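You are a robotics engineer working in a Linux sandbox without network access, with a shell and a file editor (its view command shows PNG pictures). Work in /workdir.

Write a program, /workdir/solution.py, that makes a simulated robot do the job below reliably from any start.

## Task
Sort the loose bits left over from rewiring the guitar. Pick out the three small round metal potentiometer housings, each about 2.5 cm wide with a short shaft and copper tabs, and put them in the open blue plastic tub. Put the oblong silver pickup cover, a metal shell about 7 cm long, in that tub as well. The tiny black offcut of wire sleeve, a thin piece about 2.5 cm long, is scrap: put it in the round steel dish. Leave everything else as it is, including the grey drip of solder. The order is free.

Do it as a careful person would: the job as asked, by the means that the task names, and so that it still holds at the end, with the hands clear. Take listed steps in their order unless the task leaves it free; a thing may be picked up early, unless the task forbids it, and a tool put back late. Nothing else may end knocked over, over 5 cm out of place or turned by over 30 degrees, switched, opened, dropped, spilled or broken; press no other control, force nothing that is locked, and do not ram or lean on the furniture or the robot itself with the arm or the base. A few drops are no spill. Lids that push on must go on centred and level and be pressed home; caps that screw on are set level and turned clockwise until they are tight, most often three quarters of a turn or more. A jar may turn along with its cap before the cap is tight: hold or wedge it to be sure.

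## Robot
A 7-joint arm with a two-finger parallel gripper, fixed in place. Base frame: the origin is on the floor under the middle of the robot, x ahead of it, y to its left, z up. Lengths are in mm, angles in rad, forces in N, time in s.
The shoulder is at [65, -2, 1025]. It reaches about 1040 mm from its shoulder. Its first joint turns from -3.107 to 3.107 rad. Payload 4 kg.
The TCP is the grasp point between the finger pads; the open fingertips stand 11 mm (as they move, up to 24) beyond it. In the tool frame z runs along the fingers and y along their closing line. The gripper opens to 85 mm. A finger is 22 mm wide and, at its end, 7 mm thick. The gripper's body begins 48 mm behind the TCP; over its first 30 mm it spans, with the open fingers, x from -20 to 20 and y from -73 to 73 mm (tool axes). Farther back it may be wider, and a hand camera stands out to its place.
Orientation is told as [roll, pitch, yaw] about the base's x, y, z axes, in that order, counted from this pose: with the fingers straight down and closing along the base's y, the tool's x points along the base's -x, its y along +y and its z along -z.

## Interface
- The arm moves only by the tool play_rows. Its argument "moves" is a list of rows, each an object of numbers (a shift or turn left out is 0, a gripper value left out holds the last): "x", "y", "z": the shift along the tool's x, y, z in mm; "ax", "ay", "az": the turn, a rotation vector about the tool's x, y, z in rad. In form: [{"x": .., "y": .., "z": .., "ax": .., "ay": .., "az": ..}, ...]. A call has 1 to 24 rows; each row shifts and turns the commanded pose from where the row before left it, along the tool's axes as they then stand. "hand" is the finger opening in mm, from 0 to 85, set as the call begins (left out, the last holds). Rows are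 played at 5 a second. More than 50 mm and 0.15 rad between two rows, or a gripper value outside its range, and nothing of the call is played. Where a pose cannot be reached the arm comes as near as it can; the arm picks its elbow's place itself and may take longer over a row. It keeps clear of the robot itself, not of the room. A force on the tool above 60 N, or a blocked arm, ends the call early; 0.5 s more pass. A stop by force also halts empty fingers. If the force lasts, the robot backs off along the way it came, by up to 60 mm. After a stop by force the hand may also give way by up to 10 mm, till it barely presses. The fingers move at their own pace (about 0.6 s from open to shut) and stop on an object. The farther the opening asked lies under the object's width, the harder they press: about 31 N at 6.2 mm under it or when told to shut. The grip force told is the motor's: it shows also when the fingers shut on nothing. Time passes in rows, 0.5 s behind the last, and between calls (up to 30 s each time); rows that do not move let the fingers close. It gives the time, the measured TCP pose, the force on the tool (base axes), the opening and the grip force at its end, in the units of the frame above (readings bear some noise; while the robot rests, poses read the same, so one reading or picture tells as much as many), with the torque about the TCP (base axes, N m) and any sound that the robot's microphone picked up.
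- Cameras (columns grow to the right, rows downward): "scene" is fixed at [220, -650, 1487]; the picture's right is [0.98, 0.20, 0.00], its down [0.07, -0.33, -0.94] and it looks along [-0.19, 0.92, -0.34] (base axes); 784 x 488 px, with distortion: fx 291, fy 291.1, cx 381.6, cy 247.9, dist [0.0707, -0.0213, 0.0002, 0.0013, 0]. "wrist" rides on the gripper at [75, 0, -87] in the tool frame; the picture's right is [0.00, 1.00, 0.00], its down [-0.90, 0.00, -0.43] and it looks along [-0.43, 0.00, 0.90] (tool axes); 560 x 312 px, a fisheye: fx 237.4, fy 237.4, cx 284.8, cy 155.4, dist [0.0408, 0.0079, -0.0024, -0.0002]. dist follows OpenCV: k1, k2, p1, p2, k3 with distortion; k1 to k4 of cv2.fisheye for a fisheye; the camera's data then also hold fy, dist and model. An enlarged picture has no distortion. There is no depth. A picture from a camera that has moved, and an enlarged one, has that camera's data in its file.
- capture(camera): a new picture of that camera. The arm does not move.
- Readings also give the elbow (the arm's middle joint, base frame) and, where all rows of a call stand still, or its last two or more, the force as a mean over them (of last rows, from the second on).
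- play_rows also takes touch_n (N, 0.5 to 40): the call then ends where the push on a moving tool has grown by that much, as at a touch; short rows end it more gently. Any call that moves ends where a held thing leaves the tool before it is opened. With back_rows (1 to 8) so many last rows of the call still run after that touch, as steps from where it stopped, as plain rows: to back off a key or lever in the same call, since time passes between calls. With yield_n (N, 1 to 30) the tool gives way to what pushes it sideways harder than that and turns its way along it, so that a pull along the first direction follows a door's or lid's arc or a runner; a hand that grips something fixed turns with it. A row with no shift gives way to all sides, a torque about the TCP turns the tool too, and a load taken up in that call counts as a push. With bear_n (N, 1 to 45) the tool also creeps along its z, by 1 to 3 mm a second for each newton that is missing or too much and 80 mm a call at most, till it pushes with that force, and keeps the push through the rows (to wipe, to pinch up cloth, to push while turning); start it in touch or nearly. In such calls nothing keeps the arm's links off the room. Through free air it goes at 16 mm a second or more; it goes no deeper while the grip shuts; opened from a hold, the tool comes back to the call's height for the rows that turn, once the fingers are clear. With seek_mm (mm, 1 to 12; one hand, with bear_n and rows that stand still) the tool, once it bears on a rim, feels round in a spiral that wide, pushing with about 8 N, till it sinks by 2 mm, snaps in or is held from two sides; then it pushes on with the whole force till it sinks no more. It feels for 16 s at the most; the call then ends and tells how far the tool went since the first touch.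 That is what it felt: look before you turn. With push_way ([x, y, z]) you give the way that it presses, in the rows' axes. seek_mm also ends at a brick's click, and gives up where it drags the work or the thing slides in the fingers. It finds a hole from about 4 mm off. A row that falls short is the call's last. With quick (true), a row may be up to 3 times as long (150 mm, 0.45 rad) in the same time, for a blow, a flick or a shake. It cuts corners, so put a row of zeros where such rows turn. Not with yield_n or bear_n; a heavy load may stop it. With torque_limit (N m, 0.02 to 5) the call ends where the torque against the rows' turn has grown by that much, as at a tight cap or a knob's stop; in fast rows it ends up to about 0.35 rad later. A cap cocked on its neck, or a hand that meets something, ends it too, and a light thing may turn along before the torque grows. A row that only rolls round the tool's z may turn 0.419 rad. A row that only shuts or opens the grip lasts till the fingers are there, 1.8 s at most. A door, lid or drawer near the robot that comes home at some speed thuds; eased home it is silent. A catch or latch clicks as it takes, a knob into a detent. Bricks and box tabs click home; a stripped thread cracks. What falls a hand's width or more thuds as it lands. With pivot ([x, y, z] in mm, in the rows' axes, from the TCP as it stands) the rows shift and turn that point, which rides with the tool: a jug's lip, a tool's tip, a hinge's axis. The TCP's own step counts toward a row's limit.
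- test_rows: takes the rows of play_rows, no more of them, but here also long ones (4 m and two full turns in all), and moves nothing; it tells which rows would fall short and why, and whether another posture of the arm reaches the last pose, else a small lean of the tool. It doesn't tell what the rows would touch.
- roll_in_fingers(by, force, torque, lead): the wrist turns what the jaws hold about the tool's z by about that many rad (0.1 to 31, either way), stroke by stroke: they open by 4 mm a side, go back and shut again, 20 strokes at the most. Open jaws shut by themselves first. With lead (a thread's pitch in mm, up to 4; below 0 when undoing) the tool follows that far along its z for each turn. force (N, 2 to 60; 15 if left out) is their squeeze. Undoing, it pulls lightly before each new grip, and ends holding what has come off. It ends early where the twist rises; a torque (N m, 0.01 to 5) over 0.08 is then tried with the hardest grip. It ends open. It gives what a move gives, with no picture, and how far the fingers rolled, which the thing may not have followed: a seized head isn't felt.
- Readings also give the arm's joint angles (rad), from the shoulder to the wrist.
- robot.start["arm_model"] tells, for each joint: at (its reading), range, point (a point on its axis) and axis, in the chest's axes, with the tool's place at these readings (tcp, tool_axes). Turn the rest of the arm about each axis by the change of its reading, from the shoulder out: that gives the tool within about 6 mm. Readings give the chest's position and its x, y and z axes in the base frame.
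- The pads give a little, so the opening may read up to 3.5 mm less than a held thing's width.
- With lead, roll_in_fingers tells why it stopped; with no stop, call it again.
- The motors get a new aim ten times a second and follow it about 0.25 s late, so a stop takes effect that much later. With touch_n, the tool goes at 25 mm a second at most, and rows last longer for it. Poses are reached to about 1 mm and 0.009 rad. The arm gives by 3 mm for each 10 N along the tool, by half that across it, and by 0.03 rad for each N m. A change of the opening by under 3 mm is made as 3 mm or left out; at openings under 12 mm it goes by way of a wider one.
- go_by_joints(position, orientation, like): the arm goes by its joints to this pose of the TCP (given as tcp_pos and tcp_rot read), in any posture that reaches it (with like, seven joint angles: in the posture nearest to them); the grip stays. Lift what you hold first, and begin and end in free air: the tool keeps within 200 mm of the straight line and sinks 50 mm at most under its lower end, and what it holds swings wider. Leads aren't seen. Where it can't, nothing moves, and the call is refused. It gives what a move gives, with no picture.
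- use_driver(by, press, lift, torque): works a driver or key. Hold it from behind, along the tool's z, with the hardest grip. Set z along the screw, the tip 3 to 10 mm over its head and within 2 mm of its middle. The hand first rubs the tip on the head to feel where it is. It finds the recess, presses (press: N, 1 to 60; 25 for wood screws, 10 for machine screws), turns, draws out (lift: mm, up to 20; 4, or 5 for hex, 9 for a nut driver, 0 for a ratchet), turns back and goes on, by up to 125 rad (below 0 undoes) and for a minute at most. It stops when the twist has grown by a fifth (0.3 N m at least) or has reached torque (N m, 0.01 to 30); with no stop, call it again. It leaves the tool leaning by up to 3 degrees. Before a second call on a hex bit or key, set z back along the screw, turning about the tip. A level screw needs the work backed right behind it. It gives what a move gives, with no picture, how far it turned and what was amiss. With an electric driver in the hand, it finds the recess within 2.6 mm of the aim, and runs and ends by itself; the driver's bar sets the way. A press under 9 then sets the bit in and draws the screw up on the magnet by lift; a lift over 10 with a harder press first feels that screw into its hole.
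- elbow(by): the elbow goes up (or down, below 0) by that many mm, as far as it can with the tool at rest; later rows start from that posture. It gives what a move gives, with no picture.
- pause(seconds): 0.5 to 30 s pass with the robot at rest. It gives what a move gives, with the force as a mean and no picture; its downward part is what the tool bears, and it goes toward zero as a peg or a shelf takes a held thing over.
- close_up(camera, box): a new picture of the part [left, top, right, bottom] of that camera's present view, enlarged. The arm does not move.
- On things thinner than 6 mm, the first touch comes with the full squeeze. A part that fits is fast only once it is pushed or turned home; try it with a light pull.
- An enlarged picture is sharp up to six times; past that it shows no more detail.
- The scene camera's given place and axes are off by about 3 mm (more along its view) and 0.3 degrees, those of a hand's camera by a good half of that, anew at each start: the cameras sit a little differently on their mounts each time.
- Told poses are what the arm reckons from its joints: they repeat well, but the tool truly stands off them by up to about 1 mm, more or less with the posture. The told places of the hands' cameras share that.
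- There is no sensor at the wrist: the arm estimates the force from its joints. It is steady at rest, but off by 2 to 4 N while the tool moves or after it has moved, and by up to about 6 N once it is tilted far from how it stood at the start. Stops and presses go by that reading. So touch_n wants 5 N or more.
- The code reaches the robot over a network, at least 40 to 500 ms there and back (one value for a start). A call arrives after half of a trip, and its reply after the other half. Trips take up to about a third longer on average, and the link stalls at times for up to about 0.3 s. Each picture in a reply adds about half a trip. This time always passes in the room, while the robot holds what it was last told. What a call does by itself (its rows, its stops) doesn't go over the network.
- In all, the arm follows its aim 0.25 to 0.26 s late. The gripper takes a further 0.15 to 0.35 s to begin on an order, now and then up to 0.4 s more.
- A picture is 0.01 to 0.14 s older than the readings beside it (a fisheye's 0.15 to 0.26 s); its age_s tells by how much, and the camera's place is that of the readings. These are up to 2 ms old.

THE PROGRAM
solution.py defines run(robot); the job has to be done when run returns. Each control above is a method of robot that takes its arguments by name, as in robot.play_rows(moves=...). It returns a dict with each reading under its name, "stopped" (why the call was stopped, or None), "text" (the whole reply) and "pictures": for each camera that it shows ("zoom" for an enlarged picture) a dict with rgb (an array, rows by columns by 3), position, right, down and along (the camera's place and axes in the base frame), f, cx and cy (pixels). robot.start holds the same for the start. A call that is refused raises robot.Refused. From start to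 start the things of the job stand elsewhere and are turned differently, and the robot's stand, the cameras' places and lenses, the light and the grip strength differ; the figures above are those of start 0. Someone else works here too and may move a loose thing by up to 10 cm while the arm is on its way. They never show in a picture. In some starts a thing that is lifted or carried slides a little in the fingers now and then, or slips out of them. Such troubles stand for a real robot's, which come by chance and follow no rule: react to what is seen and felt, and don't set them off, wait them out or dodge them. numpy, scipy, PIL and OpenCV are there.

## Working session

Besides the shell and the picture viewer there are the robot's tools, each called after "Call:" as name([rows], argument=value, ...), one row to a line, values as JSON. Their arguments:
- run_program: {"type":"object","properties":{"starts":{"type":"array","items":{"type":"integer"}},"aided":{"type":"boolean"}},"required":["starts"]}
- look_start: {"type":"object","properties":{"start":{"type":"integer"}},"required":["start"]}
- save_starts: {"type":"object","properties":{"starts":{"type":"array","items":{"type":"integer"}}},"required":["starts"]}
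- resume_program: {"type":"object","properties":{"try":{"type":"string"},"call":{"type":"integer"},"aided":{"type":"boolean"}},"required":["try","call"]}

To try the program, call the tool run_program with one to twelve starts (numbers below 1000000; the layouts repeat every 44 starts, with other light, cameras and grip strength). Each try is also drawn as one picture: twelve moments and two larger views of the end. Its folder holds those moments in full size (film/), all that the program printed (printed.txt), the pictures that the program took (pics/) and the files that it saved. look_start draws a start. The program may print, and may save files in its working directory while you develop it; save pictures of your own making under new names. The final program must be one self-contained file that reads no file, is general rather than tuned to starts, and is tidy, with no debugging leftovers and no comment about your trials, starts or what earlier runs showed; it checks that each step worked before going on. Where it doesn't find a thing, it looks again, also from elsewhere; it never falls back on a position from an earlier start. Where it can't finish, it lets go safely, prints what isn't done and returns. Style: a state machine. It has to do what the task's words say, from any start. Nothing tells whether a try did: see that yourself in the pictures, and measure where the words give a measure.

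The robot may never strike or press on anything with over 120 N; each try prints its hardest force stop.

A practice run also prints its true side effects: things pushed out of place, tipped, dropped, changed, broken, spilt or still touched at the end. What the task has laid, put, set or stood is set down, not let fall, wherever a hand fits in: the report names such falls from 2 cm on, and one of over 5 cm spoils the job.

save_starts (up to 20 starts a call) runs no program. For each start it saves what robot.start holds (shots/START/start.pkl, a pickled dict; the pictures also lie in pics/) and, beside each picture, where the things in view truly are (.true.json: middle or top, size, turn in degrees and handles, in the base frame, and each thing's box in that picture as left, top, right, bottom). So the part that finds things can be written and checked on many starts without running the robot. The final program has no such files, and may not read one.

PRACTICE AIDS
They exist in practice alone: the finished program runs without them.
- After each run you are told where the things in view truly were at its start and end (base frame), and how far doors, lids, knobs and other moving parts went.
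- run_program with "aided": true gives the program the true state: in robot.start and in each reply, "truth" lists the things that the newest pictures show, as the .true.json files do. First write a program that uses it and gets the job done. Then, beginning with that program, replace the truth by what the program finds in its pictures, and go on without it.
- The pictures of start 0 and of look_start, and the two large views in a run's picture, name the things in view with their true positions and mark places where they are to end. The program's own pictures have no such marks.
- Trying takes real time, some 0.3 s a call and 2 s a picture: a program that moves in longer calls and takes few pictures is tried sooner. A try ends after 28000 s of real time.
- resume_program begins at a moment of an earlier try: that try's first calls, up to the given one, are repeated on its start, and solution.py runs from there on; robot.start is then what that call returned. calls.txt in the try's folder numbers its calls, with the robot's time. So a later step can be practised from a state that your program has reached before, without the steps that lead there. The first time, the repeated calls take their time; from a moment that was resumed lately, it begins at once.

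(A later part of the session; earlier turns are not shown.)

```bash
cd /workdir && python3 -c "import dev" && wc -l built.py parts/*.py && ls && cat parts/10_head.py parts/20_view.py
```

```text
  1375 built.py
   146 parts/10_head.py
   101 parts/20_view.py
   305 parts/30_find.py
   160 parts/40_arm.py
   263 parts/50_plan.py
   376 parts/60_job.py
    24 parts/90_debug.py
  2750 total
built.py
chk.sh
dev.py
e1.py
e2.py
e3.py
e4.py
ed.py
hand.py
m1.png
m2.png
parts
parts_v1
pics
probe_lib.py
runs
seg0.py
shots
solution.py
start0
t1.py
t10.py
t11.py
t12.py
t13.py
t14.py
t2.py
t3.py
t4.py
t5.py
t6.py
t7.py
t8.py
t9.py
tab.py
"""Sorts the loose bits on the bench: three pots and the pickup cover go in the
blue tub, the sleeve offcut goes in the steel dish.

Lengths are in mm, angles in rad. All seeing is done with the wrist camera:
whatever does not have the colour of the bench's cloth is a thing.
"""
from dataclasses import dataclass, field
from itertools import pairwise, product

import cv2
import numpy as np
from scipy import ndimage
from scipy.spatial import cKDTree
from scipy.spatial.transform import Rotation


@dataclass(frozen=True)
class Kind:
    name: str
    count: int
    home: str
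    length: float
    width: float
    top: float      # height of the face that shows from above
    area: float     # as seen from above


POT = Kind("potentiometer housing", 3, "tub", 23.5, 23.5, 10, 450)
COVER = Kind("pickup cover", 1, "tub", 66, 29, 14, 1800)
OFFCUT = Kind("sleeve offcut", 1, "dish", 22, 4, 2, 85)
KINDS = (COVER, POT, OFFCUT)

UP = np.array([0.0, 0.0, 1.0])
TOOL_DOWN = np.diag([-1.0, 1.0, -1.0])
CAMERA_TILT = 0.445


def heading(angle):
    return np.array([np.cos(angle), np.sin(angle)])


def level_axes(angle):
    return np.array([heading(angle), heading(angle + np.pi / 2)])


def bearing(vector):
    return float(np.arctan2(vector[1], vector[0]))


def wrap(angle, period=2 * np.pi):
    return (angle + period / 2) % period - period / 2


def disc(diameter):
    size = int(round(diameter)) | 1
    return cv2.getStructuringElement(cv2.MORPH_ELLIPSE, (size, size))


# ---------------------------------------------------------------- the hand
#
# A pose is six numbers: the TCP's place, the hand's yaw (not wrapped, so that it tells how
# the wrist is wound) and its lean, the level vector by which the fingers point off plumb.

def pose_of(place, yaw, lean=(0, 0)):
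    return np.array([*place, yaw, *lean], float)


def axes_of(poses):
    poses = np.asarray(poses)
    zero = np.zeros(poses.shape[:-1])
    lean = Rotation.from_rotvec(np.stack([poses[..., 5], -poses[..., 4], zero], -1))
    yaw = Rotation.from_rotvec(np.stack([zero, zero, poses[..., 3]], -1))
    return (lean * yaw).as_matrix() @ TOOL_DOWN


def to_base(poses, points):
    """Points of the tool frame in the base frame, for one pose or for each of many."""
    return np.asarray(poses)[..., None, :3] + points @ np.swapaxes(axes_of(poses), -1, -2)


def drawn_back(poses, distance):
    moved = np.array(poses, float)
    moved[..., :3] -= distance * axes_of(poses)[..., 2]
    return moved


def shifted(pose, shift):
    return pose + np.array([*shift, 0, 0, 0])


def interpolate(waypoints, step, turn=0.14):
    """Poses along straight legs, no farther apart than `step` and `turn`."""
    poses = [waypoints[0]]
    for a, b in pairwise(waypoints):
        change = b - a
        parts = max(np.linalg.norm(change[:3]) / step, (abs(change[3]) + np.linalg.norm(change[4:])) / turn)
        poses += list(np.linspace(a, b, int(np.ceil(parts)) + 1)[1:])
    return np.array(poses)


def tip_reach(opening):
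    """How far the fingertips stand beyond the TCP; they swing on an arc."""
    sine = 0.644 - (85 - opening) / 114.3
    return 11 + 57.15 * (np.sqrt(1 - sine ** 2) - 0.765)


def finger_parts(opening):
    """The parts of both fingers, each as (half width in x, four corners in y and z)."""
    h, e = opening / 2, tip_reach(opening)
    joint = -66 - 0.3 * opening
    one = [(11, [(h, e), (h + 7, e), (h + 7, e - 40), (h, e - 40)]),
           (10, [(h + 7, e - 5), (h + 15, e - 6), (h + 15, e - 40), (h + 7, e - 40)]),
           (14, [(h + 15, e - 39), (h + 33, e - 46), (h + 33, e - 58), (h + 15, e - 58)]),
           (18, [(h + 33, e - 48), (70, joint), (52, joint - 8), (h + 18, e - 56)]),
           (19, [(h, e - 42), (h + 15, e - 42), (22, -80), (5, -80)])]
    return [(half, np.array(corners, float) * [side, 1]) for half, corners in one for side in (-1, 1)]


def part_points(half, corners, spacing):
    """Points that fill a part given as by finger_parts."""
    def steps(length):
        return np.linspace(0, 1, int(np.ceil(length / spacing)) + 1)
    a, b, c, d = corners
    x, s, t = (g.reshape(-1, 1) for g in np.meshgrid(
        steps(2 * half), steps(np.linalg.norm(b - a)), steps(np.linalg.norm(d - a))))
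    return np.hstack([(2 * x - 1) * half, (a + (b - a) * s) * (1 - t) + (d + (c - d) * s) * t])


PALM = (20, np.array([(-20, -48), (20, -48), (43, -85), (-43, -85)], float))


def box_points(low, high, spacing):
    axes = [np.linspace(a, b, int(np.ceil((b - a) / spacing)) + 1) for a, b in zip(low, high)]
    return np.stack(np.meshgrid(*axes), -1).reshape(-1, 3)


def hand_points(opening, spacing=14):
    """The shape of fingers, palm, cameras and wrist as points in the tool frame."""
    points = [part_points(*part, spacing) for part in finger_parts(opening) + [PALM]]
    for low, high in (((50, -14, -125), (97, 14, -86)), ((36, -51, -165), (78, 51, -143)),
                      ((-55, -18, -124), (-31, 18, -85))):
        points.append(box_points(low, high, 2 * spacing))
    ring = [(*(42 * heading(a)), z) for a in np.arange(8) * np.pi / 4 for z in range(-350, -90, 25)]
    return np.vstack(points + [ring])


# ---------------------------------------------------------------- pictures

class Grid:
    """A square patch of a level plane; rows run along y, columns along x."""

    def __init__(self, middle, half, cell):
        self.cell = cell
        self.origin = np.asarray(middle, float) - half
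        self.size = int(2 * half / cell) + 1
        steps = np.arange(self.size) * cell
        self.xy = np.stack(np.meshgrid(steps, steps), -1) + self.origin

    def place(self, pixel):
        return self.origin + np.asarray(pixel, float) * self.cell

    def read(self, layer, xy):
        index = np.clip(np.rint((xy - self.origin) / self.cell).astype(int), 0, self.size - 1)
        return layer[index[..., 1], index[..., 0]]


def project(camera, points):
    """The pixels of points in the base frame; far off the picture for those behind the lens."""
    axes = np.array([camera["right"], camera["down"], camera["along"]], float)
    local = (np.asarray(points, float) - camera["position"]) @ axes.T
    side, depth = local[..., :2], local[..., 2:]
    if camera.get("model") == "fisheye":
        radius = np.maximum(np.linalg.norm(side, axis=-1, keepdims=True), 1e-9)
        angle = np.arctan2(radius, depth)
        scale = angle * np.polyval([*camera["dist"][::-1], 1], angle ** 2) / radius
    else:
        scale = 1 / np.maximum(depth, 1e-3)
    pixels = side * scale * camera["f"] + [camera["cx"], camera["cy"]]
    return np.where(depth > 5, pixels, -1e5).astype(np.float32)


class View:
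    """A wrist picture, with its colours told relative to those of the cloth."""

    def __init__(self, picture, pose, opening, cloth=None, load=None):
        self.picture = picture
        self.eye = np.asarray(picture["position"], float)
        rgb = cv2.GaussianBlur(picture["rgb"].astype(np.float32), (0, 0), 0.8)
        red, green, blue = np.log(rgb + 6).transpose(2, 0, 1)
        warm, tint, light = red - blue, green - (red + blue) / 2, np.log(rgb.mean(2) + 6)
        self.valid = self._free_of_hand(pose, opening, load)
        self.cloth = cloth if cloth is not None else self._commonest(warm[self.valid & (light > 4)])
        plain = self.valid & (abs(warm - self.cloth) < 0.08) & (light > 3.7)
        if plain.mean() < 0.02:
            plain = self.valid
        else:
            self.cloth = float(np.median(warm[plain]))
        self.warm = warm - self.cloth
        self.tint = tint - np.median(tint[plain])
        self.light = light - self._local_mean(light, plain)
        # 0 on the cloth, over 1 on a thing
        self.odd = np.maximum.reduce([-self.warm / 0.14, self.warm / 0.4, abs(self.tint) / 0.09,
                                      -self.light / 0.55, self.light / 0.5]).astype(np.float32)

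    @staticmethod
    def _commonest(values):
        counts, edges = np.histogram(values, np.arange(-0.3, 1.0, 0.01))
        return float(edges[np.argmax(ndimage.gaussian_filter1d(counts.astype(float), 2))] + 0.005)

    @staticmethod
    def _local_mean(layer, where):
        def smooth(image):
            return cv2.blur(cv2.blur(image.astype(np.float32), (41, 41)), (41, 41))
        return (smooth(layer * where) + 0.01 * np.median(layer[where])) / (smooth(where) + 0.01)

    def _free_of_hand(self, pose, opening, load):
        rows, columns = self.picture["rgb"].shape[:2]
        hidden = np.zeros((rows, columns), np.uint8)
        parts = [part_points(*part, 10) for part in finger_parts(opening) + [PALM]]
        for points in parts + ([load.points] if load else []):
            pixels = self.project(to_base(pose, points))
            pixels = np.clip(pixels[pixels[:, 0] > -1e4], -4000, 4000).astype(np.int32)
            if len(pixels) > 2:
                cv2.fillConvexPoly(hidden, cv2.convexHull(pixels), 1)
        hidden = cv2.dilate(hidden, disc(self.picture["f"] * 0.04))
        if self.picture.get("model") == "fisheye":
            v, u = np.ogrid[:rows, :columns]
            hidden[np.hypot(u - self.picture["cx"], v - self.picture["cy"]) > 1.1 * self.picture["f"]] = 1
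        return hidden == 0

    def project(self, points):
        return project(self.picture, points)

    def lay(self, grid, z, *layers):
        """Layers of the picture as they lie on the plane at height z; first, where it is seen."""
        pixels = self.project(np.dstack([grid.xy, np.full(grid.xy.shape[:2], z)]))
        laid = [cv2.remap(np.float32(layer), pixels, None, cv2.INTER_LINEAR) for layer in (self.valid, *layers)]
        return [laid[0] > 0.99] + laid[1:]

    def aim(self, z):
        """Where the middle of the picture falls on the plane at height z."""
        rows, columns = self.picture["rgb"].shape[:2]
        offset = (np.array([columns, rows]) / 2 - [self.picture["cx"], self.picture["cy"]]) / self.picture["f"]
        ray = np.array([*offset, 1]) @ np.array([self.picture[axis] for axis in ("right", "down", "along")])
        return (self.eye + ray * (z - self.eye[2]) / ray[2])[:2]
```

```bash
cd /workdir && cat parts/30_find.py
```

```text
# ---------------------------------------------------------------- finding things

def bench_level(first, second):
    """The height of the plane on which the cloth's weave agrees in two pictures."""
    def agreement(z):
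        grid = Grid((first.aim(z) + second.aim(z)) / 2, 180, 2)
        (seen_a, a, odd_a), (seen_b, b, odd_b) = (v.lay(grid, z, v.light, v.odd) for v in (first, second))
        both = seen_a & seen_b & (odd_a < 1) & (odd_b < 1)
        if both.sum() < 2000:
            return -1.0
        a, b = (np.clip(w - cv2.blur(w, (9, 9)), -0.1, 0.1)[both] for w in (a, b))
        return float(np.corrcoef(a, b)[0, 1])

    coarse = max(np.arange(first.eye[2] - 600, first.eye[2] - 250, 4), key=agreement)
    fine = max(np.arange(coarse - 4, coarse + 4, 0.5), key=agreement)
    return float(fine), agreement(fine)


def blobs(mask, least, most):
    """The connected parts of a mask whose cell count is in range, as (rows, columns)."""
    count, labels, stats, _ = cv2.connectedComponentsWithStats(mask.astype(np.uint8))
    for label in range(1, count):
        left, top, width, height, area = stats[label]
        if least <= area <= most:
            rows, columns = np.nonzero(labels[top:top + height, left:left + width] == label)
            yield rows + top, columns + left


def solid(mask, hole, neck):
    """A mask with holes of up to `hole` cells filled and parts thinner than `neck` cut off."""
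    mask = mask.astype(np.uint8)
    for cells in list(blobs(mask == 0, 1, hole)):
        mask[cells] = 1
    return cv2.morphologyEx(mask, cv2.MORPH_OPEN, disc(neck), borderValue=0) > 0


def oblong(points):
    """Middle, direction of the long side, length and width of the box round some points."""
    middle, (length, width), degrees = cv2.minAreaRect(np.float32(points))
    if length < width:
        length, width, degrees = width, length, degrees + 90
    return np.array(middle), np.radians(degrees), length, width


@dataclass
class Sighting:
    kind: Kind
    xy: np.ndarray
    angle: float        # of the long side, or of a pot's tabs
    misfit: float       # under 1 for a thing that lies as it should, under 2 for a tumbled one
    view: View
    outline: np.ndarray
    confirmed: bool = False     # by a second view


def find_bits(view, kind, level, middle, half):
    """All that looks like a bit of that kind within `half` of a point on the given level."""
    grid = Grid(middle, half, 0.5 if half <= 150 else 0.8)
    z, area = level + kind.top, grid.cell ** 2
    seen, warm, light, tint, odd = view.lay(grid, z, view.warm, view.light, view.tint, view.odd)
    near_unseen = cv2.dilate(np.uint8(~seen), disc(3), borderType=cv2.BORDER_CONSTANT, borderValue=1) > 0
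    if kind is OFFCUT:
        black = -light - 1.5 * np.minimum(warm, 0)      # dark, or grey where it shines
        masks = [seen & (black > limit) & (light < 0) for limit in (0.5, 0.75, 1.0)]
    else:
        metal = seen & (warm > -0.65) & ((warm < -0.14) | (light < -0.55) | (light > 0.5))
        masks = [solid(metal, 150 / area, neck / grid.cell) for neck in (10, 17)]
    size = kind.length * kind.width / area
    found = []
    for cells in (cells for mask in masks for cells in blobs(mask, 0.3 * size, 2 * size)):
        if near_unseen[cells].any() or abs(np.median(tint[cells])) > 0.09 or np.median(warm[cells]) < -0.65:
            continue
        points = grid.xy[cells]
        xy, angle, length, width = oblong(points)
        parallax = (xy - view.eye[:2]) * kind.top / (view.eye[2] - z)
        if kind is POT:
            angle = bearing(parallax)
        # The sides that face the camera may or may not show; the far edges are the top's own.
        errors, xy = [], np.zeros(2)
        for axis, known in ((heading(angle), kind.length), (heading(angle + np.pi / 2), kind.width)):
            along, slant = points @ axis, parallax @ axis
            excess = np.ptp(along) + grid.cell - known
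            side = np.clip(excess, 0, abs(slant))
            xy += axis * ((along.min() + along.max()) / 2 + np.sign(slant) * side / 2)
            errors.append(abs(excess - side) / (2 + 0.1 * known))
        fullness = len(points) * area / max(cv2.contourArea(cv2.convexHull(np.float32(points))), 1)
        misfit = max(*errors, (1 - fullness) / 0.15)
        if misfit >= 2:
            continue
        offsets = Grid((0, 0), 20, 1).xy
        if kind is POT:
            radius = np.linalg.norm(offsets, axis=-1)
            copper = np.clip(grid.read(warm, xy + offsets) - 0.08, 0, 0.2) * grid.read(seen, xy + offsets) * (radius < 20)
            angle = bearing((offsets * (copper * (radius > 12))[..., None]).sum((0, 1)))
            misfit = max(misfit, 2.5 - copper.sum())
        elif kind is COVER:
            misfit = max(misfit, -np.median(light[cells]) / 0.5)
        else:
            # Unlike a stretch of cable, the offcut has a gap beyond each end and cloth along its sides.
            patch = Grid((0, 0), 18, 1).xy
            around = grid.read(odd, xy + patch @ level_axes(angle))
            profile = around[16:21].max(0)
            sides = around[[9, 10, 11, 12, 24, 25, 26, 27], 6:31]
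            misfit = max(misfit, profile[:7].min() / 0.6, profile[-7:].min() / 0.6, np.mean(sides > 1) / 0.3)
        if misfit < 2:
            found.append(Sighting(kind, xy, angle, misfit, view, points))
    found.sort(key=lambda s: s.misfit)
    return [s for i, s in enumerate(found) if all(np.linalg.norm(s.xy - t.xy) > 10 for t in found[:i])]


def height_error(sightings, level):
    """How far over its supposed height the rays to a bit cross; 0 if they are too alike to tell."""
    places = np.array([s.xy for s in sightings])
    slopes = np.array([(s.view.eye[:2] - s.xy) / (s.view.eye[2] - level) for s in sightings])
    places, slopes = places - places.mean(0), slopes - slopes.mean(0)
    spread = (slopes ** 2).sum()
    return float(-(places * slopes).sum() / spread) if spread > 0.012 else 0.0


@dataclass
class Vessel:
    """An open container with a rim in the form of a rounded box."""
    name: str
    length: float
    width: float
    corner: float
    height: float
    taper: float        # how far the foot stands in from the rim
    floor: float
    xy: np.ndarray = None
    angle: float = 0.0
    contents: list = field(default_factory=list)    # patches of points, one a square mm, in its own axes

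    def tally(self, brought):
        """How many of the bits that were brought here the contents come to."""
        counts = {kind: 0 for kind in KINDS if kind.home == self.name}
        least = min(kind.area for kind in counts)
        for patch in self.contents:
            area = max(len(patch), least) + least / 2
            for kind in counts:
                number = min(int(area // kind.area), brought[kind] - counts[kind])
                counts[kind] += number
                area -= number * kind.area
        return counts

    def room_inside(self):
        """A map of how far each spot is from the contents."""
        grid = Grid(self.xy, self.length, 1)
        if not self.contents:
            return grid, np.full(grid.xy.shape[:2], 99.0)
        contents = cKDTree(np.vstack(self.contents) @ level_axes(self.angle) + self.xy)
        return grid, np.minimum(contents.query(grid.xy, distance_upper_bound=20)[0], 99)

    def outline(self, angle):
        """Points all round the rim, from its middle, and their outward normals."""
        core = np.array([self.length, self.width]) / 2 - self.corner
        bends = heading(np.linspace(0, 2 * np.pi, int(self.corner * 0.8), endpoint=False) + 0.01).T
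        pairs = [(np.sign(normal) * core, normal) for normal in bends]
        for normal in np.vstack([np.eye(2), -np.eye(2)]):
            run = normal[::-1] * core
            pairs += [(normal * core + share * run, normal)
                      for share in np.linspace(-1, 1, int(np.linalg.norm(run) / 4))]
        cores, normals = (np.array(column) @ level_axes(angle) for column in zip(*pairs))
        return cores + self.corner * normals, normals

    def beyond_rim(self, xy):
        """Level distance of points from the rim's outline: negative inside."""
        local = (xy - self.xy) @ level_axes(self.angle).T
        over = abs(local) - (np.array([self.length, self.width]) / 2 - self.corner)
        return np.linalg.norm(np.maximum(over, 0), axis=-1) + np.minimum(over.max(-1), 0) - self.corner

    def clearance(self, points, level, hollow=False):
        """The distance of points from the vessel as a solid block, or else from its wall."""
        rise = points[..., 2] - level
        sideways = self.beyond_rim(points[..., :2]) + self.taper * np.clip(1 - rise / self.height, 0, 1)
        if hollow:
            sideways = abs(sideways + 2) - 2
        over = rise - self.height
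        return np.where(over > 0, np.hypot(np.maximum(sideways, 0), over), np.maximum(sideways, over))


class RimFit:
    """Lays a vessel's silhouette on the edge of its colour in one picture."""

    def __init__(self, view, vessel, level, middle, half):
        self.vessel, self.eye, self.middle, self.half = vessel, view.eye[:2], middle, half
        self.grid = Grid(middle, half + vessel.length, 1)
        seen, warm, tint, odd = view.lay(self.grid, level + vessel.height, view.warm, view.tint, view.odd)
        if vessel.name == "tub":
            coloured = (warm < -0.5) & (tint < 0.12)
        else:
            coloured = (odd > 0.8) & (warm > -0.6) & (abs(tint) < 0.09)
        self.votes = np.where(coloured, 1, -1).astype(np.int8) * seen
        self.shrink = 1 - vessel.height / (view.eye[2] - level)

    def matches(self, places, angle, depths):
        """For each place and each point of the outline: 1 with the colour inside it only, NaN if unseen."""
        points, normals = self.vessel.outline(angle)
        rim = places[..., None, :] + points
        foot = self.eye + (rim - self.vessel.taper * normals - self.eye) * self.shrink
        edge = np.where(((foot - rim) * normals).sum(-1, keepdims=True) > 0, foot, rim)
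        inside, outside = (np.array([self.grid.read(self.votes, edge + side * depth * normals) for depth in depths])
                           for side in (-1, 1))
        return np.where((inside * outside).all(0), (inside - outside).mean(0) / 2, np.nan)

    def _best(self, middle, half, step, angles, depths):
        places = Grid(middle, half, step).xy.reshape(-1, 2)
        if self.vessel.length == self.vessel.width:
            angles = [0.0]
        scores = np.array([np.nan_to_num(self.matches(places, angle, depths) - 0.4).mean(1) for angle in angles])
        turn, place = np.unravel_index(np.argmax(scores), scores.shape)
        return places[place], angles[turn]

    def refine(self, xy, angle):
        """The best fit near a guess as (score, xy, angle); None unless enough of the rim shows to fix it both ways."""
        xy, angle = self._best(xy, 12, 2, angle + np.linspace(-0.15, 0.15, 7), (3, 7))
        xy, angle = self._best(xy, 3, 1, angle + np.linspace(-0.04, 0.04, 5), (1, 2, 4))
        match = self.matches(xy, angle, (3, 6))
        normals = self.vessel.outline(angle)[1][match > 0.9]
        if np.linalg.eigvalsh(normals.T @ normals)[0] < 0.09 * len(match) or np.nanmean(match) < 0.7:
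            return None
        return np.nansum(match - 0.4) / len(match), xy, angle

    def search(self):
        """The best fit anywhere; None unless so much of the rim shows that it leaves no doubt."""
        fit = self.refine(*self._best(self.middle, self.half, 8, np.arange(18) * np.pi / 18, (9,)))
        return fit if fit and fit[0] > 0.26 else None

    def holds(self):
        """Whether what shows of the rim agrees with where the vessel is thought to stand."""
        match = self.matches(self.vessel.xy, self.vessel.angle, (8,))
        return np.nansum(match - 0.5) >= 0


def find_contents(view, vessel, level):
    """What lies in a vessel: anything not blue in the tub, anything thin and dark in the dish."""
    grid = Grid(vessel.xy, vessel.length / 2 + 10, 1)
    seen, warm, light = view.lay(grid, level + vessel.floor + 8, view.warm, view.light)
    if vessel.name == "tub":
        foreign, least = warm > -0.5, 60
    else:
        foreign, least = cv2.morphologyEx(light, cv2.MORPH_BLACKHAT, disc(11)) > 0.4, 40
    foreign &= seen & (vessel.beyond_rim(grid.xy) < -vessel.taper - 4)
    foreign = cv2.morphologyEx(np.uint8(foreign), cv2.MORPH_CLOSE, disc(5))
    return [(grid.xy[cells] - vessel.xy) @ level_axes(vessel.angle).T for cells in blobs(foreign, least, foreign.size)]


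def stereo_points(first, second, level):
    """Points on the things that stand over the bench, from two pictures a step apart along x."""
    grid = Grid(second.eye[:2], 480, 1.5)
    seen, images = [], []
    for view in (first, second):
        valid, *channels = view.lay(grid, level, *view.picture["rgb"].transpose(2, 0, 1))
        seen.append(valid)
        images.append(np.uint8(255 * (np.dstack(channels) / 255) ** 0.7))
    matcher = cv2.StereoSGBM_create(minDisparity=-24, numDisparities=80, blockSize=5, P1=400, P2=2400,
                                    disp12MaxDiff=1, uniquenessRatio=15, speckleWindowSize=150, speckleRange=1)
    shift = matcher.compute(*images) / 16
    rows, columns = np.nonzero(seen[0] & (shift > 0))
    shift = shift[rows, columns]
    good = seen[1][rows, np.maximum(columns - np.rint(shift).astype(int), 0)]
    share = shift * grid.cell / (shift * grid.cell + second.eye[0] - first.eye[0])
    on_bench = np.column_stack([grid.xy[rows, columns], np.full(len(rows), level)])
    return (on_bench + share[:, None] * (first.eye - on_bench))[good]


class Room:
    """What stands over the bench, in cells: found by stereo, cleared where bare cloth shows through."""
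    CELL = 8
    LOWEST, TALLEST = 28, 250

    def __init__(self, level):
        self.level = level
        self.origin = np.array([80.0, -480.0, level])
        self.hits = np.zeros((130, 170, 50), np.int32)
        self.distance = np.full(self.hits.shape, 1000, np.float32)
        self.views = []

    def add(self, first, second):
        points = stereo_points(first, second, self.level)
        rise = points[:, 2] - self.level
        index = np.rint((points[(rise > self.LOWEST) & (rise < self.TALLEST)] - self.origin) / self.CELL).astype(int)
        np.add.at(self.hits, tuple(index[((index >= 0) & (index < self.hits.shape)).all(1)].T), 1)
        self.views += [first, second]

    def settle(self, vessels):
        """Turns the hits into distances. The vessels are left out: their shapes are known."""
        taken = self.hits >= 6
        points = np.argwhere(taken) * self.CELL + self.origin
        denials = sum(2 * (vessel.beyond_rim(points[:, :2]) < 25) for vessel in vessels)
        for view in self.views:
            bare = cv2.erode(np.uint8(view.valid & (view.odd < 0.7)), disc(7), borderValue=0)
            denials += ndimage.map_coordinates(bare, view.project(points).T[::-1], order=0)
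        taken[taken] = denials < 2
        labels, _ = ndimage.label(taken, np.ones((3, 3, 3)))
        taken &= np.bincount(labels.ravel())[labels] >= 30
        if taken.any():
            self.distance = ndimage.distance_transform_edt(~taken).astype(np.float32) * self.CELL

    def clearance(self, points):
        index = np.moveaxis((points - self.origin) / self.CELL, -1, 0)
        above = np.maximum(index[2] - self.hits.shape[2], 0) * self.CELL
        return ndimage.map_coordinates(self.distance, index, order=1, mode="nearest") + above
```

```bash
cd /workdir && cat parts/40_arm.py parts/50_plan.py
```

```text
# ---------------------------------------------------------------- the arm

class Arm:
    """Moves the hand through poses and takes pictures with it.

    A lead hangs from the ceiling between the robot and the tub, so the arm works with its
    elbow swung out to the right and bows round it.
    """
    UPPER_ARM, FOREARM, HAND = 421, 314, 310
    SWIVEL = 1.3                # of the elbow about the line from shoulder to wrist, from upright
    HOME = pose_of((450, 100, 1060), -2.889, CAMERA_TILT * heading(0.253))
    HOME_JOINTS = [-1.204, 0.379, -1.829, 1.953, 0.641, 0.923, -0.611]

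    def __init__(self, robot):
        self.robot, self.readings, self.yaw = robot, robot.start, 0.0
        self.load = self.cloth = None
        self.shoulder = np.array([*robot.start["arm_model"]["point"][0][:2], 0]) + robot.start["chest position"]
        self.camera = robot.start["pictures"]["wrist"]
        axes = axes_of(self.pose)
        self.mount = {name: np.asarray(self.camera[name]) @ axes for name in ("right", "down", "along")}
        self.eye = (self.camera["position"] - self.pose[:3]) @ axes

    @property
    def pose(self):
        axes = Rotation.from_euler("xyz", self.readings["tcp_rot"]).as_matrix() @ TOOL_DOWN
        lean = np.arccos(np.clip(-axes[2, 2], -1, 1)) * heading(bearing(axes[:2, 2]))
        upright = axes_of(pose_of((0, 0, 0), 0, lean)).T @ axes
        yaw = self.yaw + wrap(-bearing(upright[:2, 0]) - self.yaw)
        return pose_of(self.readings["tcp_pos"], yaw, lean)

    @property
    def opening(self):
        return float(np.clip(self.readings["finger_gap"], 0, 85))

    @property
    def lost_load(self):
        return self.load is not None and self.opening < 1.5

    def azimuth(self, xy):
        return bearing(np.asarray(xy) - self.shoulder[:2])

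    def posture(self, poses):
        """Where elbow and wrist are at these poses, and how far the wrist is bent and rolled."""
        axes = axes_of(poses)
        wrist = poses[..., :3] - self.HAND * axes[..., 2]
        stretch = np.linalg.norm(wrist - self.shoulder, axis=-1, keepdims=True)
        along = (wrist - self.shoulder) / stretch
        right = np.cross(along, UP)
        right /= np.linalg.norm(right, axis=-1, keepdims=True)
        foot = (stretch ** 2 + self.UPPER_ARM ** 2 - self.FOREARM ** 2) / (2 * stretch)
        bow = np.sqrt(np.maximum(self.UPPER_ARM ** 2 - foot ** 2, 0))
        elbow = (self.shoulder + foot * along
                 + bow * (np.cos(self.SWIVEL) * np.cross(right, along) + np.sin(self.SWIVEL) * right))
        forearm = wrist - elbow
        x, y, z = np.einsum("...i,...ij->j...", forearm, axes)
        wound = np.pi + poses[..., 3] - np.arctan2(forearm[..., 1], forearm[..., 0])
        return elbow, wrist, np.arctan2(np.hypot(x, y), z), wound + wrap(np.arctan2(y, x) - wound)

    @staticmethod
    def _rows(poses):
        axes = axes_of(poses)
        shifts = np.einsum("nij,ni->nj", axes[:-1], np.diff(poses[:, :3], axis=0))
        turns = Rotation.from_matrix(np.swapaxes(axes[:-1], 1, 2) @ axes[1:]).as_rotvec()
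        return [dict(zip(("x", "y", "z", "ax", "ay", "az"), row)) for row in np.hstack([shifts, turns]).tolist()]

    def follow(self, waypoints, step=40, **options):
        """Goes through the waypoints; tells whether the hand got to the last one."""
        poses = interpolate([self.pose, *waypoints], step)[1:]
        for first in range(0, len(poses), 20):
            chunk = poses[first:first + 20]
            rows = self._rows(interpolate([self.pose, *chunk], 49, 0.149))
            self.readings = self.robot.play_rows(moves=rows + [{}], **options)
            self.yaw = chunk[:, 3].mean()
            error = self.pose - chunk[-1]
            if self.readings["stopped"] or np.linalg.norm(error[:3]) > 5 or np.linalg.norm(error[3:]) > 0.05:
                if "touch_n" not in options or self.lost_load: log("STOP", str(self.readings["stopped"])[:60], self.pose.round(2), error.round(2), self.readings["wrist_force"], self.readings["joint angles"])  # DBG
                return False
        return True

    def travel(self, waypoints, **options):
        """Follows a long way in legs: the elbow drifts as the hand moves, and is swung back between them."""
        poses = interpolate([self.pose, *waypoints], 30, 0.1)
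        steps = np.diff(poses, axis=0)
        _, wrist, bend, _ = self.posture(poses)
        stretching = abs(np.diff(np.linalg.norm(wrist - self.shoulder, axis=1))) / np.clip(bend[1:], 0.3, 1.5)
        drift = np.cumsum(np.linalg.norm(steps[:, :3], axis=1) / 1500 + stretching / 400 + abs(steps[:, 3]) / 5
                          + 1.2 * np.linalg.norm(steps[:, 4:], axis=1))
        for leg in np.split(poses[1:], np.flatnonzero(np.diff(drift // 0.35)) + 1):
            if not self.swing_elbow() or self.lost_load or not self.follow(leg, 45, **options):
                return False
            TRACK.append((self.pose, self.readings["joint angles"], self.readings["elbow"], self.posture(self.pose)))  # DBG
        return self.swing_elbow() and not self.lost_load

    def swing_elbow(self):
        """Brings the elbow back to its place. One that has drifted over the top is fetched by way of home."""
        for _ in range(3):
            wanted, wrist, _, _ = self.posture(self.pose)
            right = np.cross(wrist - self.shoulder, UP)
            if (self.readings["elbow"] - self.shoulder) @ right < 0.15 * (wanted - self.shoulder) @ right:
                log("FAILED ELBOW", self.pose.round(2), self.readings["joint angles"])  # DBG
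                self.follow([shifted(self.pose, (self.HOME[2] - self.pose[2]) * UP)])
                self.go_home()
                return False
            off = wanted[2] - self.readings["elbow"][2]
            if abs(off) < 25:
                break
            self.readings = self.robot.elbow(by=float(off))
            log("elbow", round(off), round((self.posture(self.pose)[0] - self.readings["elbow"])[2]))  # DBG
        return True

    def touch_down(self, pose, doubt):
        """Sinks through a pose till something is felt; tells how far over the pose that was, or None."""
        if self.follow([shifted(pose, (doubt + 4) * UP)], 20, touch_n=10):
            if self.follow([shifted(pose, -(doubt + 8) * UP)], 1.5, touch_n=6):
                log("NO TOUCH")  # DBG
                return None
        log("touch", (self.pose - pose).round(2), self.readings["wrist_force"], str(self.readings["stopped"])[:50])  # DBG
        return self.pose[2] - pose[2]

    def set_fingers(self, opening):
        self.readings = self.robot.play_rows(moves=[{}] * 5, hand=float(opening))

    def go_home(self):
        """Takes the working posture. A hand that starts beyond the lead is drawn in before it swings across."""
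        azimuth = self.azimuth(self.pose[:2])
        if azimuth > 0.7 and self.pose[2] > self.HOME[2] - 60:
            self.follow([pose_of((*(self.shoulder[:2] + 190 * heading(a)), 1100), min(self.yaw, a - 0.8))
                         for a in np.linspace(azimuth, 0.3, 4)])
        angles = Rotation.from_matrix(axes_of(self.HOME) @ TOOL_DOWN).as_euler("xyz")
        self.readings = self.robot.go_by_joints(
            position=self.HOME[:3].tolist(), orientation=angles.tolist(), like=self.HOME_JOINTS)
        self.yaw = self.HOME[3]
        return not self.readings["stopped"]

    def camera_down(self, xy, facing):
        """The pose over xy, clear of all on the bench, in which the camera looks straight down."""
        return pose_of((*xy, self.HOME[2]), facing - np.pi, CAMERA_TILT * heading(facing))

    def look(self, box=None):
        if box is None:
            picture = self.robot.capture(camera="wrist")["pictures"]["wrist"]
        else:
            picture = self.robot.close_up(camera="wrist", box=box)["pictures"]["zoom"]
        view = View(picture, self.pose, self.opening, self.cloth, self.load)
        record(picture, self.pose, self.opening, self.cloth)  # DBG
        if self.cloth is None:
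            self.cloth = view.cloth
        return view

    def look_at(self, point, half):
        """An enlarged picture of what lies within about `half` of a point."""
        axes = axes_of(self.pose)
        camera = dict(self.camera, position=self.pose[:3] + axes @ self.eye,
                      **{name: axes @ axis for name, axis in self.mount.items()})
        rows, columns = camera["rgb"].shape[:2]
        reach = int(min(camera["f"] * np.arctan2(half, np.linalg.norm(point - camera["position"])), rows / 2 - 1))
        u, v = np.clip(project(camera, point), reach, [columns - reach, rows - reach]).astype(int).tolist()
        return self.look([u - reach, v - reach, u + reach, v + reach])


# ---------------------------------------------------------------- planning

APPROACH = 65               # length of the straight way in to a grasp
SIDE_STEP = 80              # between two looks at a bit
RIM_MARGIN = 13             # by which a load clears a vessel's rim
BARRED = 1000               # the cost of what can't be done


def lack(have, want):
    """0 where there is as much as wanted, 1 where there is none, and more below that."""
    return np.maximum(1 - have / want, 0) ** 2


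def cheapest_first(options, limit=BARRED):
    return [option for cost, option in sorted(options, key=lambda pair: pair[0]) if cost < limit]


@dataclass(frozen=True)
class Way:
    """A way to lay the fingers on a bit."""
    turn: float         # of the closing line, from square across the bit
    width: float        # that is held
    face: float         # length of the flat side that a pad meets
    further: float      # opening that is needed beyond the width
    cost: float


WAYS = {
    POT: [Way(turn, POT.width, 0, 13 * (np.sin(turn) > 0.6), 4 * np.sin(turn) ** 2)
          for turn in np.arange(12) * np.pi / 12],
    COVER: [Way(turn, COVER.width, COVER.length, 26 * abs(turn), 60 * turn ** 2)
            for turn in (0, -0.15, 0.15, -0.3, 0.3)] + [Way(np.pi / 2, COVER.length, COVER.width, 0, 25)],
    OFFCUT: [Way(turn, OFFCUT.width, OFFCUT.length, OFFCUT.length * abs(turn), 15 * turn ** 2)
             for turn in (0, -0.2, 0.2, -0.4, 0.4)] + [Way(np.pi / 2, OFFCUT.length, 0, 0, 5)],
}
# Places in the tub, along and across from its middle, that leave room for the last bit.
SLOTS = {COVER: (38, 0), POT: (44, 22)}


@dataclass
class Grasp:
    bit: Sighting
    pose: np.ndarray    # with the open fingertips on the bench
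    pitch: float
    width: float
    opening: float


class Load:
    """A bit in the fingers, as points in the tool frame."""

    def __init__(self, grasp, pose, opening, floor):
        bit, self.kind, self.pitch, self.taken_at = grasp.bit, grasp.bit.kind, grasp.pitch, pose
        self.release_opening = max(opening + 7, 14)
        if self.kind is POT:
            turns = np.arange(16) * np.pi / 8
            outline = heading(turns).T * (12 + 6 * (np.cos(turns) > 0.8))[:, None] @ level_axes(bit.angle)
        else:
            half = np.array([self.kind.length, self.kind.width, 0]) / 2
            squared = bit.angle + wrap(pose[3] - bit.angle, np.pi / 2)      # by the pads, as they shut
            outline = box_points(-half, half, 8)[:, :2] @ level_axes(squared)
        outline += bit.xy
        points = np.vstack([np.column_stack([outline, np.full(len(outline), floor + z)]) for z in (0, self.kind.top)])
        self.points = (points - pose[:3]) @ axes_of(pose)


class Planner:
    """Chooses viewpoints, grasps, set-downs and paths that are within reach and keep arm and hand clear."""

    def __init__(self, arm, room, vessels):
        self.arm, self.room, self.vessels, self.level = arm, room, vessels, room.level
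        self.lead = (arm.shoulder[:2] + vessels["tub"].xy) / 2

    def strain(self, poses):
        """The cost of the arm's posture: near the end of a joint's range, or near the hanging lead."""
        elbow, wrist, bend, roll = self.arm.posture(poses)
        stretch = np.linalg.norm(wrist - self.arm.shoulder, axis=-1)
        cost = 0
        for margin, wanted in ((727 - stretch, 30), (stretch - 280, 80), (1.93 - bend, 0.2), (bend - 0.35, 0.6),
                               (2.7 - abs(roll), 0.4)):
            cost += 3 * lack(margin, wanted) + BARRED * (margin < 0)
        links = np.concatenate([np.linspace(a, b, 8) for a, b in pairwise([self.arm.shoulder, elbow, wrist, poses[..., :3]])])
        return cost + 30 * lack(np.linalg.norm(links[..., :2] - self.lead, axis=-1).min(0) - 60, 70)

    def crowding(self, points):
        """The cost of a hand at these points. Tall things get a wide berth: thin parts don't show."""
        wanted = np.interp(points[..., 2] - self.level, (110, 170), (25, 90))
        cost = 40 * lack(self.room.clearance(points) - 4, wanted).max(-1)
        for vessel in self.vessels.values():
            clearance = vessel.clearance(points, self.level).min(-1)
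            cost += 30 * lack(clearance, 10) + 100 * lack(clearance, 3)
        return cost + 20 * lack(np.linalg.norm(points[..., :2] - self.lead, axis=-1).min(-1), 60)

    def stances(self, xy, closing, pitches, rolls=(0,)):
        """Poses at the origin that close along a direction, both ways round, with their pitch and roll."""
        unwound = self.arm.azimuth(xy) - 2.4
        for side in (-1, 1):
            yaw = unwound + wrap(closing + side * np.pi / 2 - unwound)
            for pitch in pitches:
                for roll in rolls:
                    yield pose_of((0, 0, 0), yaw, np.array([-pitch, roll]) @ level_axes(yaw)), pitch, roll

    def lookouts(self, xy, height):
        """Poses from which the camera looks down on a place from about that height, the best first."""
        now, hand, options = self.arm.pose, hand_points(85, 25), []
        inward = -heading(self.arm.azimuth(xy))
        for closing in np.arange(8) * np.pi / 8:
            for stance, _, _ in self.stances(xy, closing, (CAMERA_TILT,)):
                for short in (0, 40, 80, 130, 200):
                    eye = np.append(xy + short * inward, self.level + height)
                    pose = shifted(stance, eye - to_base(stance, self.arm.eye[None])[0])
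                    cost = (self.strain(pose) + self.crowding(to_base(pose, hand)) + short / 30
                            + 0.5 * abs(pose[3] - now[3]) + 2 * np.linalg.norm(pose[4:] - now[4:]))
                    options.append((cost, pose))
        return cheapest_first(options)

    def side_steps(self, xy):
        """Poses a step aside for a second look at a place, the best first: away from a vessel beside it."""
        now, options = self.arm.pose, []
        for angle in np.arange(8) * np.pi / 4:
            step = SIDE_STEP * heading(angle)
            pose = shifted(now, (*step, 0))
            screened = sum(lack(vessel.beyond_rim(xy + step), 120) for vessel in self.vessels.values())
            aside = np.linalg.norm(to_base(pose, self.arm.eye[None])[0, :2] - xy) / 100
            options.append((self.strain(pose) + self.crowding(to_base(pose, hand_points(85, 25))) + 3 * screened + aside,
                            pose))
        return cheapest_first(options)

    def grasps(self, bit, failed):
        """Ways to take a bit, the best first. Ways like those that have failed come late."""
        kind = bit.kind
        grid, room_around = self._room_around(bit)
        pitches, rolls = np.arange(-3, 8) * 0.125, (0, -0.08, 0.08, -0.16, 0.16) if kind is COVER else (0,)
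        options = []
        for off_centre, way, spare in product((0, 0.5, -0.5, 1, -1), WAYS[kind], (13, 8)):
            closing, opening = bit.angle + np.pi / 2 + way.turn, way.width + way.further + spare
            least = (way.cost + 5 * off_centre ** 2 + 0.4 * (13 - spare)
                     + sum(8 * np.cos(closing - other.pose[3] - np.pi / 2) ** 2 for other in failed))
            if options and least > min(cost for cost, _ in options) + 1:
                continue
            poses, pitch, roll = map(np.array, zip(*self.stances(bit.xy, closing, pitches, rolls)))
            contact, span = self._contact(poses, kind, opening)
            poses[:, :3] = np.array([*bit.xy, self.level]) - contact
            poses[:, :2] += np.outer(off_centre * np.minimum(0.3 * (span + way.face), 12), heading(closing + np.pi / 2))
            swept = to_base(poses, np.vstack([part_points(*part, 4) for gap in (opening, way.width)
                                              for part in finger_parts(gap)[:4]]))
            around = np.where(swept[..., 2] < self.level + 22, grid.read(room_around, swept[..., :2]), 99).min(-1)
            way_in = np.vstack([hand_points(opening) - back * UP for back in (0, 7, 35, APPROACH)])
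            cost = (least + 8 * pitch ** 2 + 300 * roll ** 2 + 8 * np.maximum(abs(CAMERA_TILT - pitch) - 0.3, 0)
                    + 30 * lack(around, 7) + self.crowding(to_base(poses, way_in))
                    + self.strain(poses) + self.strain(drawn_back(poses, APPROACH)))
            options += [(c, Grasp(bit, p, t, way.width, opening)) for c, p, t in zip(cost, poses, pitch)]
        log("grasp cost", round(min(c for c, _ in options), 1), len(options))  # DBG
        return cheapest_first(options, 200)

    @staticmethod
    def _contact(poses, kind, opening):
        """The part of the pads that meets the bit: its middle from the TCP, at the height of the
        fingers' lowest corner, and its length."""
        tip = tip_reach(opening)
        origin = np.hstack([np.zeros((len(poses), 3)), poses[:, 3:]])
        points = box_points((-11, 0, tip - 20), (11, 0, tip), 1)
        pad = to_base(origin, points)
        meets = pad[..., 2] < pad[..., 2].min(1, keepdims=True) + max(kind.top - 2, 3)
        contact = (pad * meets[..., None]).sum(1) / meets.sum(1, keepdims=True)
        half = opening / 2 + 7
        contact[:, 2] = to_base(origin, box_points((-11, -half, tip), (11, half, tip), 200))[..., 2].min(1)
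        return contact, np.array([np.ptp(points[part, 0]) for part in meets])

    def _room_around(self, bit):
        """A map of how far each spot near a bit is from other things on the bench."""
        grid = Grid(bit.xy, 90, 1)
        seen, odd = bit.view.lay(grid, self.level + 4, bit.view.odd)
        own = np.zeros(seen.shape, np.uint8)
        cv2.fillConvexPoly(own, cv2.convexHull(np.int32(np.rint(bit.outline - grid.origin))), 1)
        if bit.kind is POT:
            own[np.linalg.norm(grid.xy - bit.xy - 13 * heading(bit.angle), axis=-1) < 7] = 1
        others = seen & (odd > 1) & (cv2.dilate(own, disc(9)) == 0)
        others = cv2.morphologyEx(np.uint8(others), cv2.MORPH_OPEN, np.ones((2, 2), np.uint8)) > 0
        if not others.any():
            return grid, np.full(seen.shape, 99.0)
        return grid, ndimage.distance_transform_edt(~others) - ndimage.distance_transform_edt(others)

    def set_downs(self, load, vessel, more_to_come, blocked):
        """Poses that stand the load on the vessel's floor and leave room for what is to come, the best first."""
        axes = level_axes(vessel.angle)
        spots = Grid((0, 0), 54, 3).xy.reshape(-1, 2)
        if more_to_come:
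            spot_cost = 0.7 * np.linalg.norm(abs(spots) - SLOTS[load.kind], axis=1)
        else:
            spot_cost = np.zeros(len(spots))
        spots = spots @ axes + vessel.xy
        for pose in blocked:
            spot_cost += 40 * lack(np.linalg.norm(spots - pose[:2], axis=1), 30)
        grid, room_around = vessel.room_inside()
        inside = vessel.beyond_rim(spots) < -load.kind.width / 2 - 8
        spot_cost += 60 * lack(grid.read(room_around, spots), min(load.kind.width / 2, 12)) + BARRED * ~inside
        hand = hand_points(load.release_opening, 11)
        hand = np.vstack([hand[hand[:, 2] > -130], load.points])
        floor, now = self.level + vessel.floor, self.arm.pose
        pitches = sorted({load.pitch, load.pitch - 0.25 * np.sign(load.pitch), 0, 0.25})
        options, best = [], BARRED / 2
        for closing in vessel.angle + np.arange(12) * np.pi / 12:
            for stance, pitch, roll in self.stances(vessel.xy, closing, pitches, (0, -0.18, 0.18)):
                shape, carried = to_base(stance, hand), to_base(stance, load.points)
                lowest = shape[:, 2].min()
                cost = (spot_cost + 0.6 * np.ptp(load.points[:, 0]) * (pitch - load.pitch) ** 2 + 50 * roll ** 2
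                        + 0.3 * abs(stance[3] - now[3]) + 4 * max(abs(CAMERA_TILT - pitch) - 0.45, 0)
                        + 0.2 * more_to_come * np.ptp(carried[:, :2] @ axes[0]))
                worth = cost < best + 3
                if not worth.any():
                    continue
                places = np.column_stack([spots, np.full(len(spots), floor)])[worth] - [*carried.mean(0)[:2], lowest]
                poses = np.hstack([places, np.tile(stance[3:], (len(places), 1))])
                # A knuckle that comes down on the rim only ends the descent a little early.
                points = places[:, None] + shape[shape[:, 2] < lowest + vessel.height + 10] + 3 * UP
                walls = vessel.clearance(points, self.level, hollow=True).min(-1)
                gaps = grid.read(room_around, places[:, None, :2] + shape[shape[:, 2] < lowest + 20, :2])
                cost = (cost[worth] + 30 * lack(walls, 6.5) + 2 * lack(walls, 50) + BARRED * (walls < 2)
                        + 20 * lack(gaps.min(-1), 6) + 100 * (gaps < 2).mean(-1)
                        + self.strain(poses) + self.strain(shifted(poses, vessel.height * UP)))
                best = min(best, cost.min())
                options += zip(cost, poses)
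        log("set-down cost", round(best, 1))  # DBG
        return cheapest_first(options)

    def paths(self, goal, opening, limit):
        """Lists of waypoints from here to a pose, the best first. A load is carried low."""
        start, load = self.arm.pose, self.arm.load
        hand = hand_points(opening, 25)
        if load:
            hand = np.vstack([hand, load.points[::5]])
        options = []
        for waypoints in self._routes(start, goal):
            poses = interpolate([start, *waypoints], 30, 0.25)[1:]
            if not len(poses):
                return [waypoints]
            cost = self.strain(poses).max() + np.linalg.norm(np.diff(poses[:, :3], axis=0), axis=1).sum() / 150
            if cost >= BARRED:
                continue
            points = to_base(poses, hand)
            crowding = self.crowding(points) + 40 * lack(points[..., 2].min(-1) - self.level, 30)
            cost += crowding.max() + crowding.sum() / 5
            if load:
                cost += max(poses[:, 2].max() - max(start[2], goal[2]), 0) / 10
                cost += sum(20 * lack(vessel.beyond_rim(poses[:, :2]).min(), 50)
                            for vessel in self.vessels.values() if vessel.name != load.kind.home)
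            options.append((cost, waypoints))
        if options: log("path cost", round(min(c for c, _ in options), 1), [w.round(1).tolist() for w in min(options, key=lambda o: o[0])[1]])  # DBG
        return cheapest_first(options, limit)

    @staticmethod
    def _routes(start, goal):
        yield [goal]
        top = max(start[2], goal[2])
        for z, dx, dy, share in product((top, top + 60, top + 160), (-140, -70, 0, 70), (-80, 0, 80), (0, 0.5, 1)):
            via = start + share * (goal - start)
            via[:3] = *((start[:2] + goal[:2]) / 2 + (dx, dy)), z
            yield [via, goal]
            if start[2] < z - 5:
                yield [shifted(start, min(z - start[2], 60) * UP), via, goal]
```

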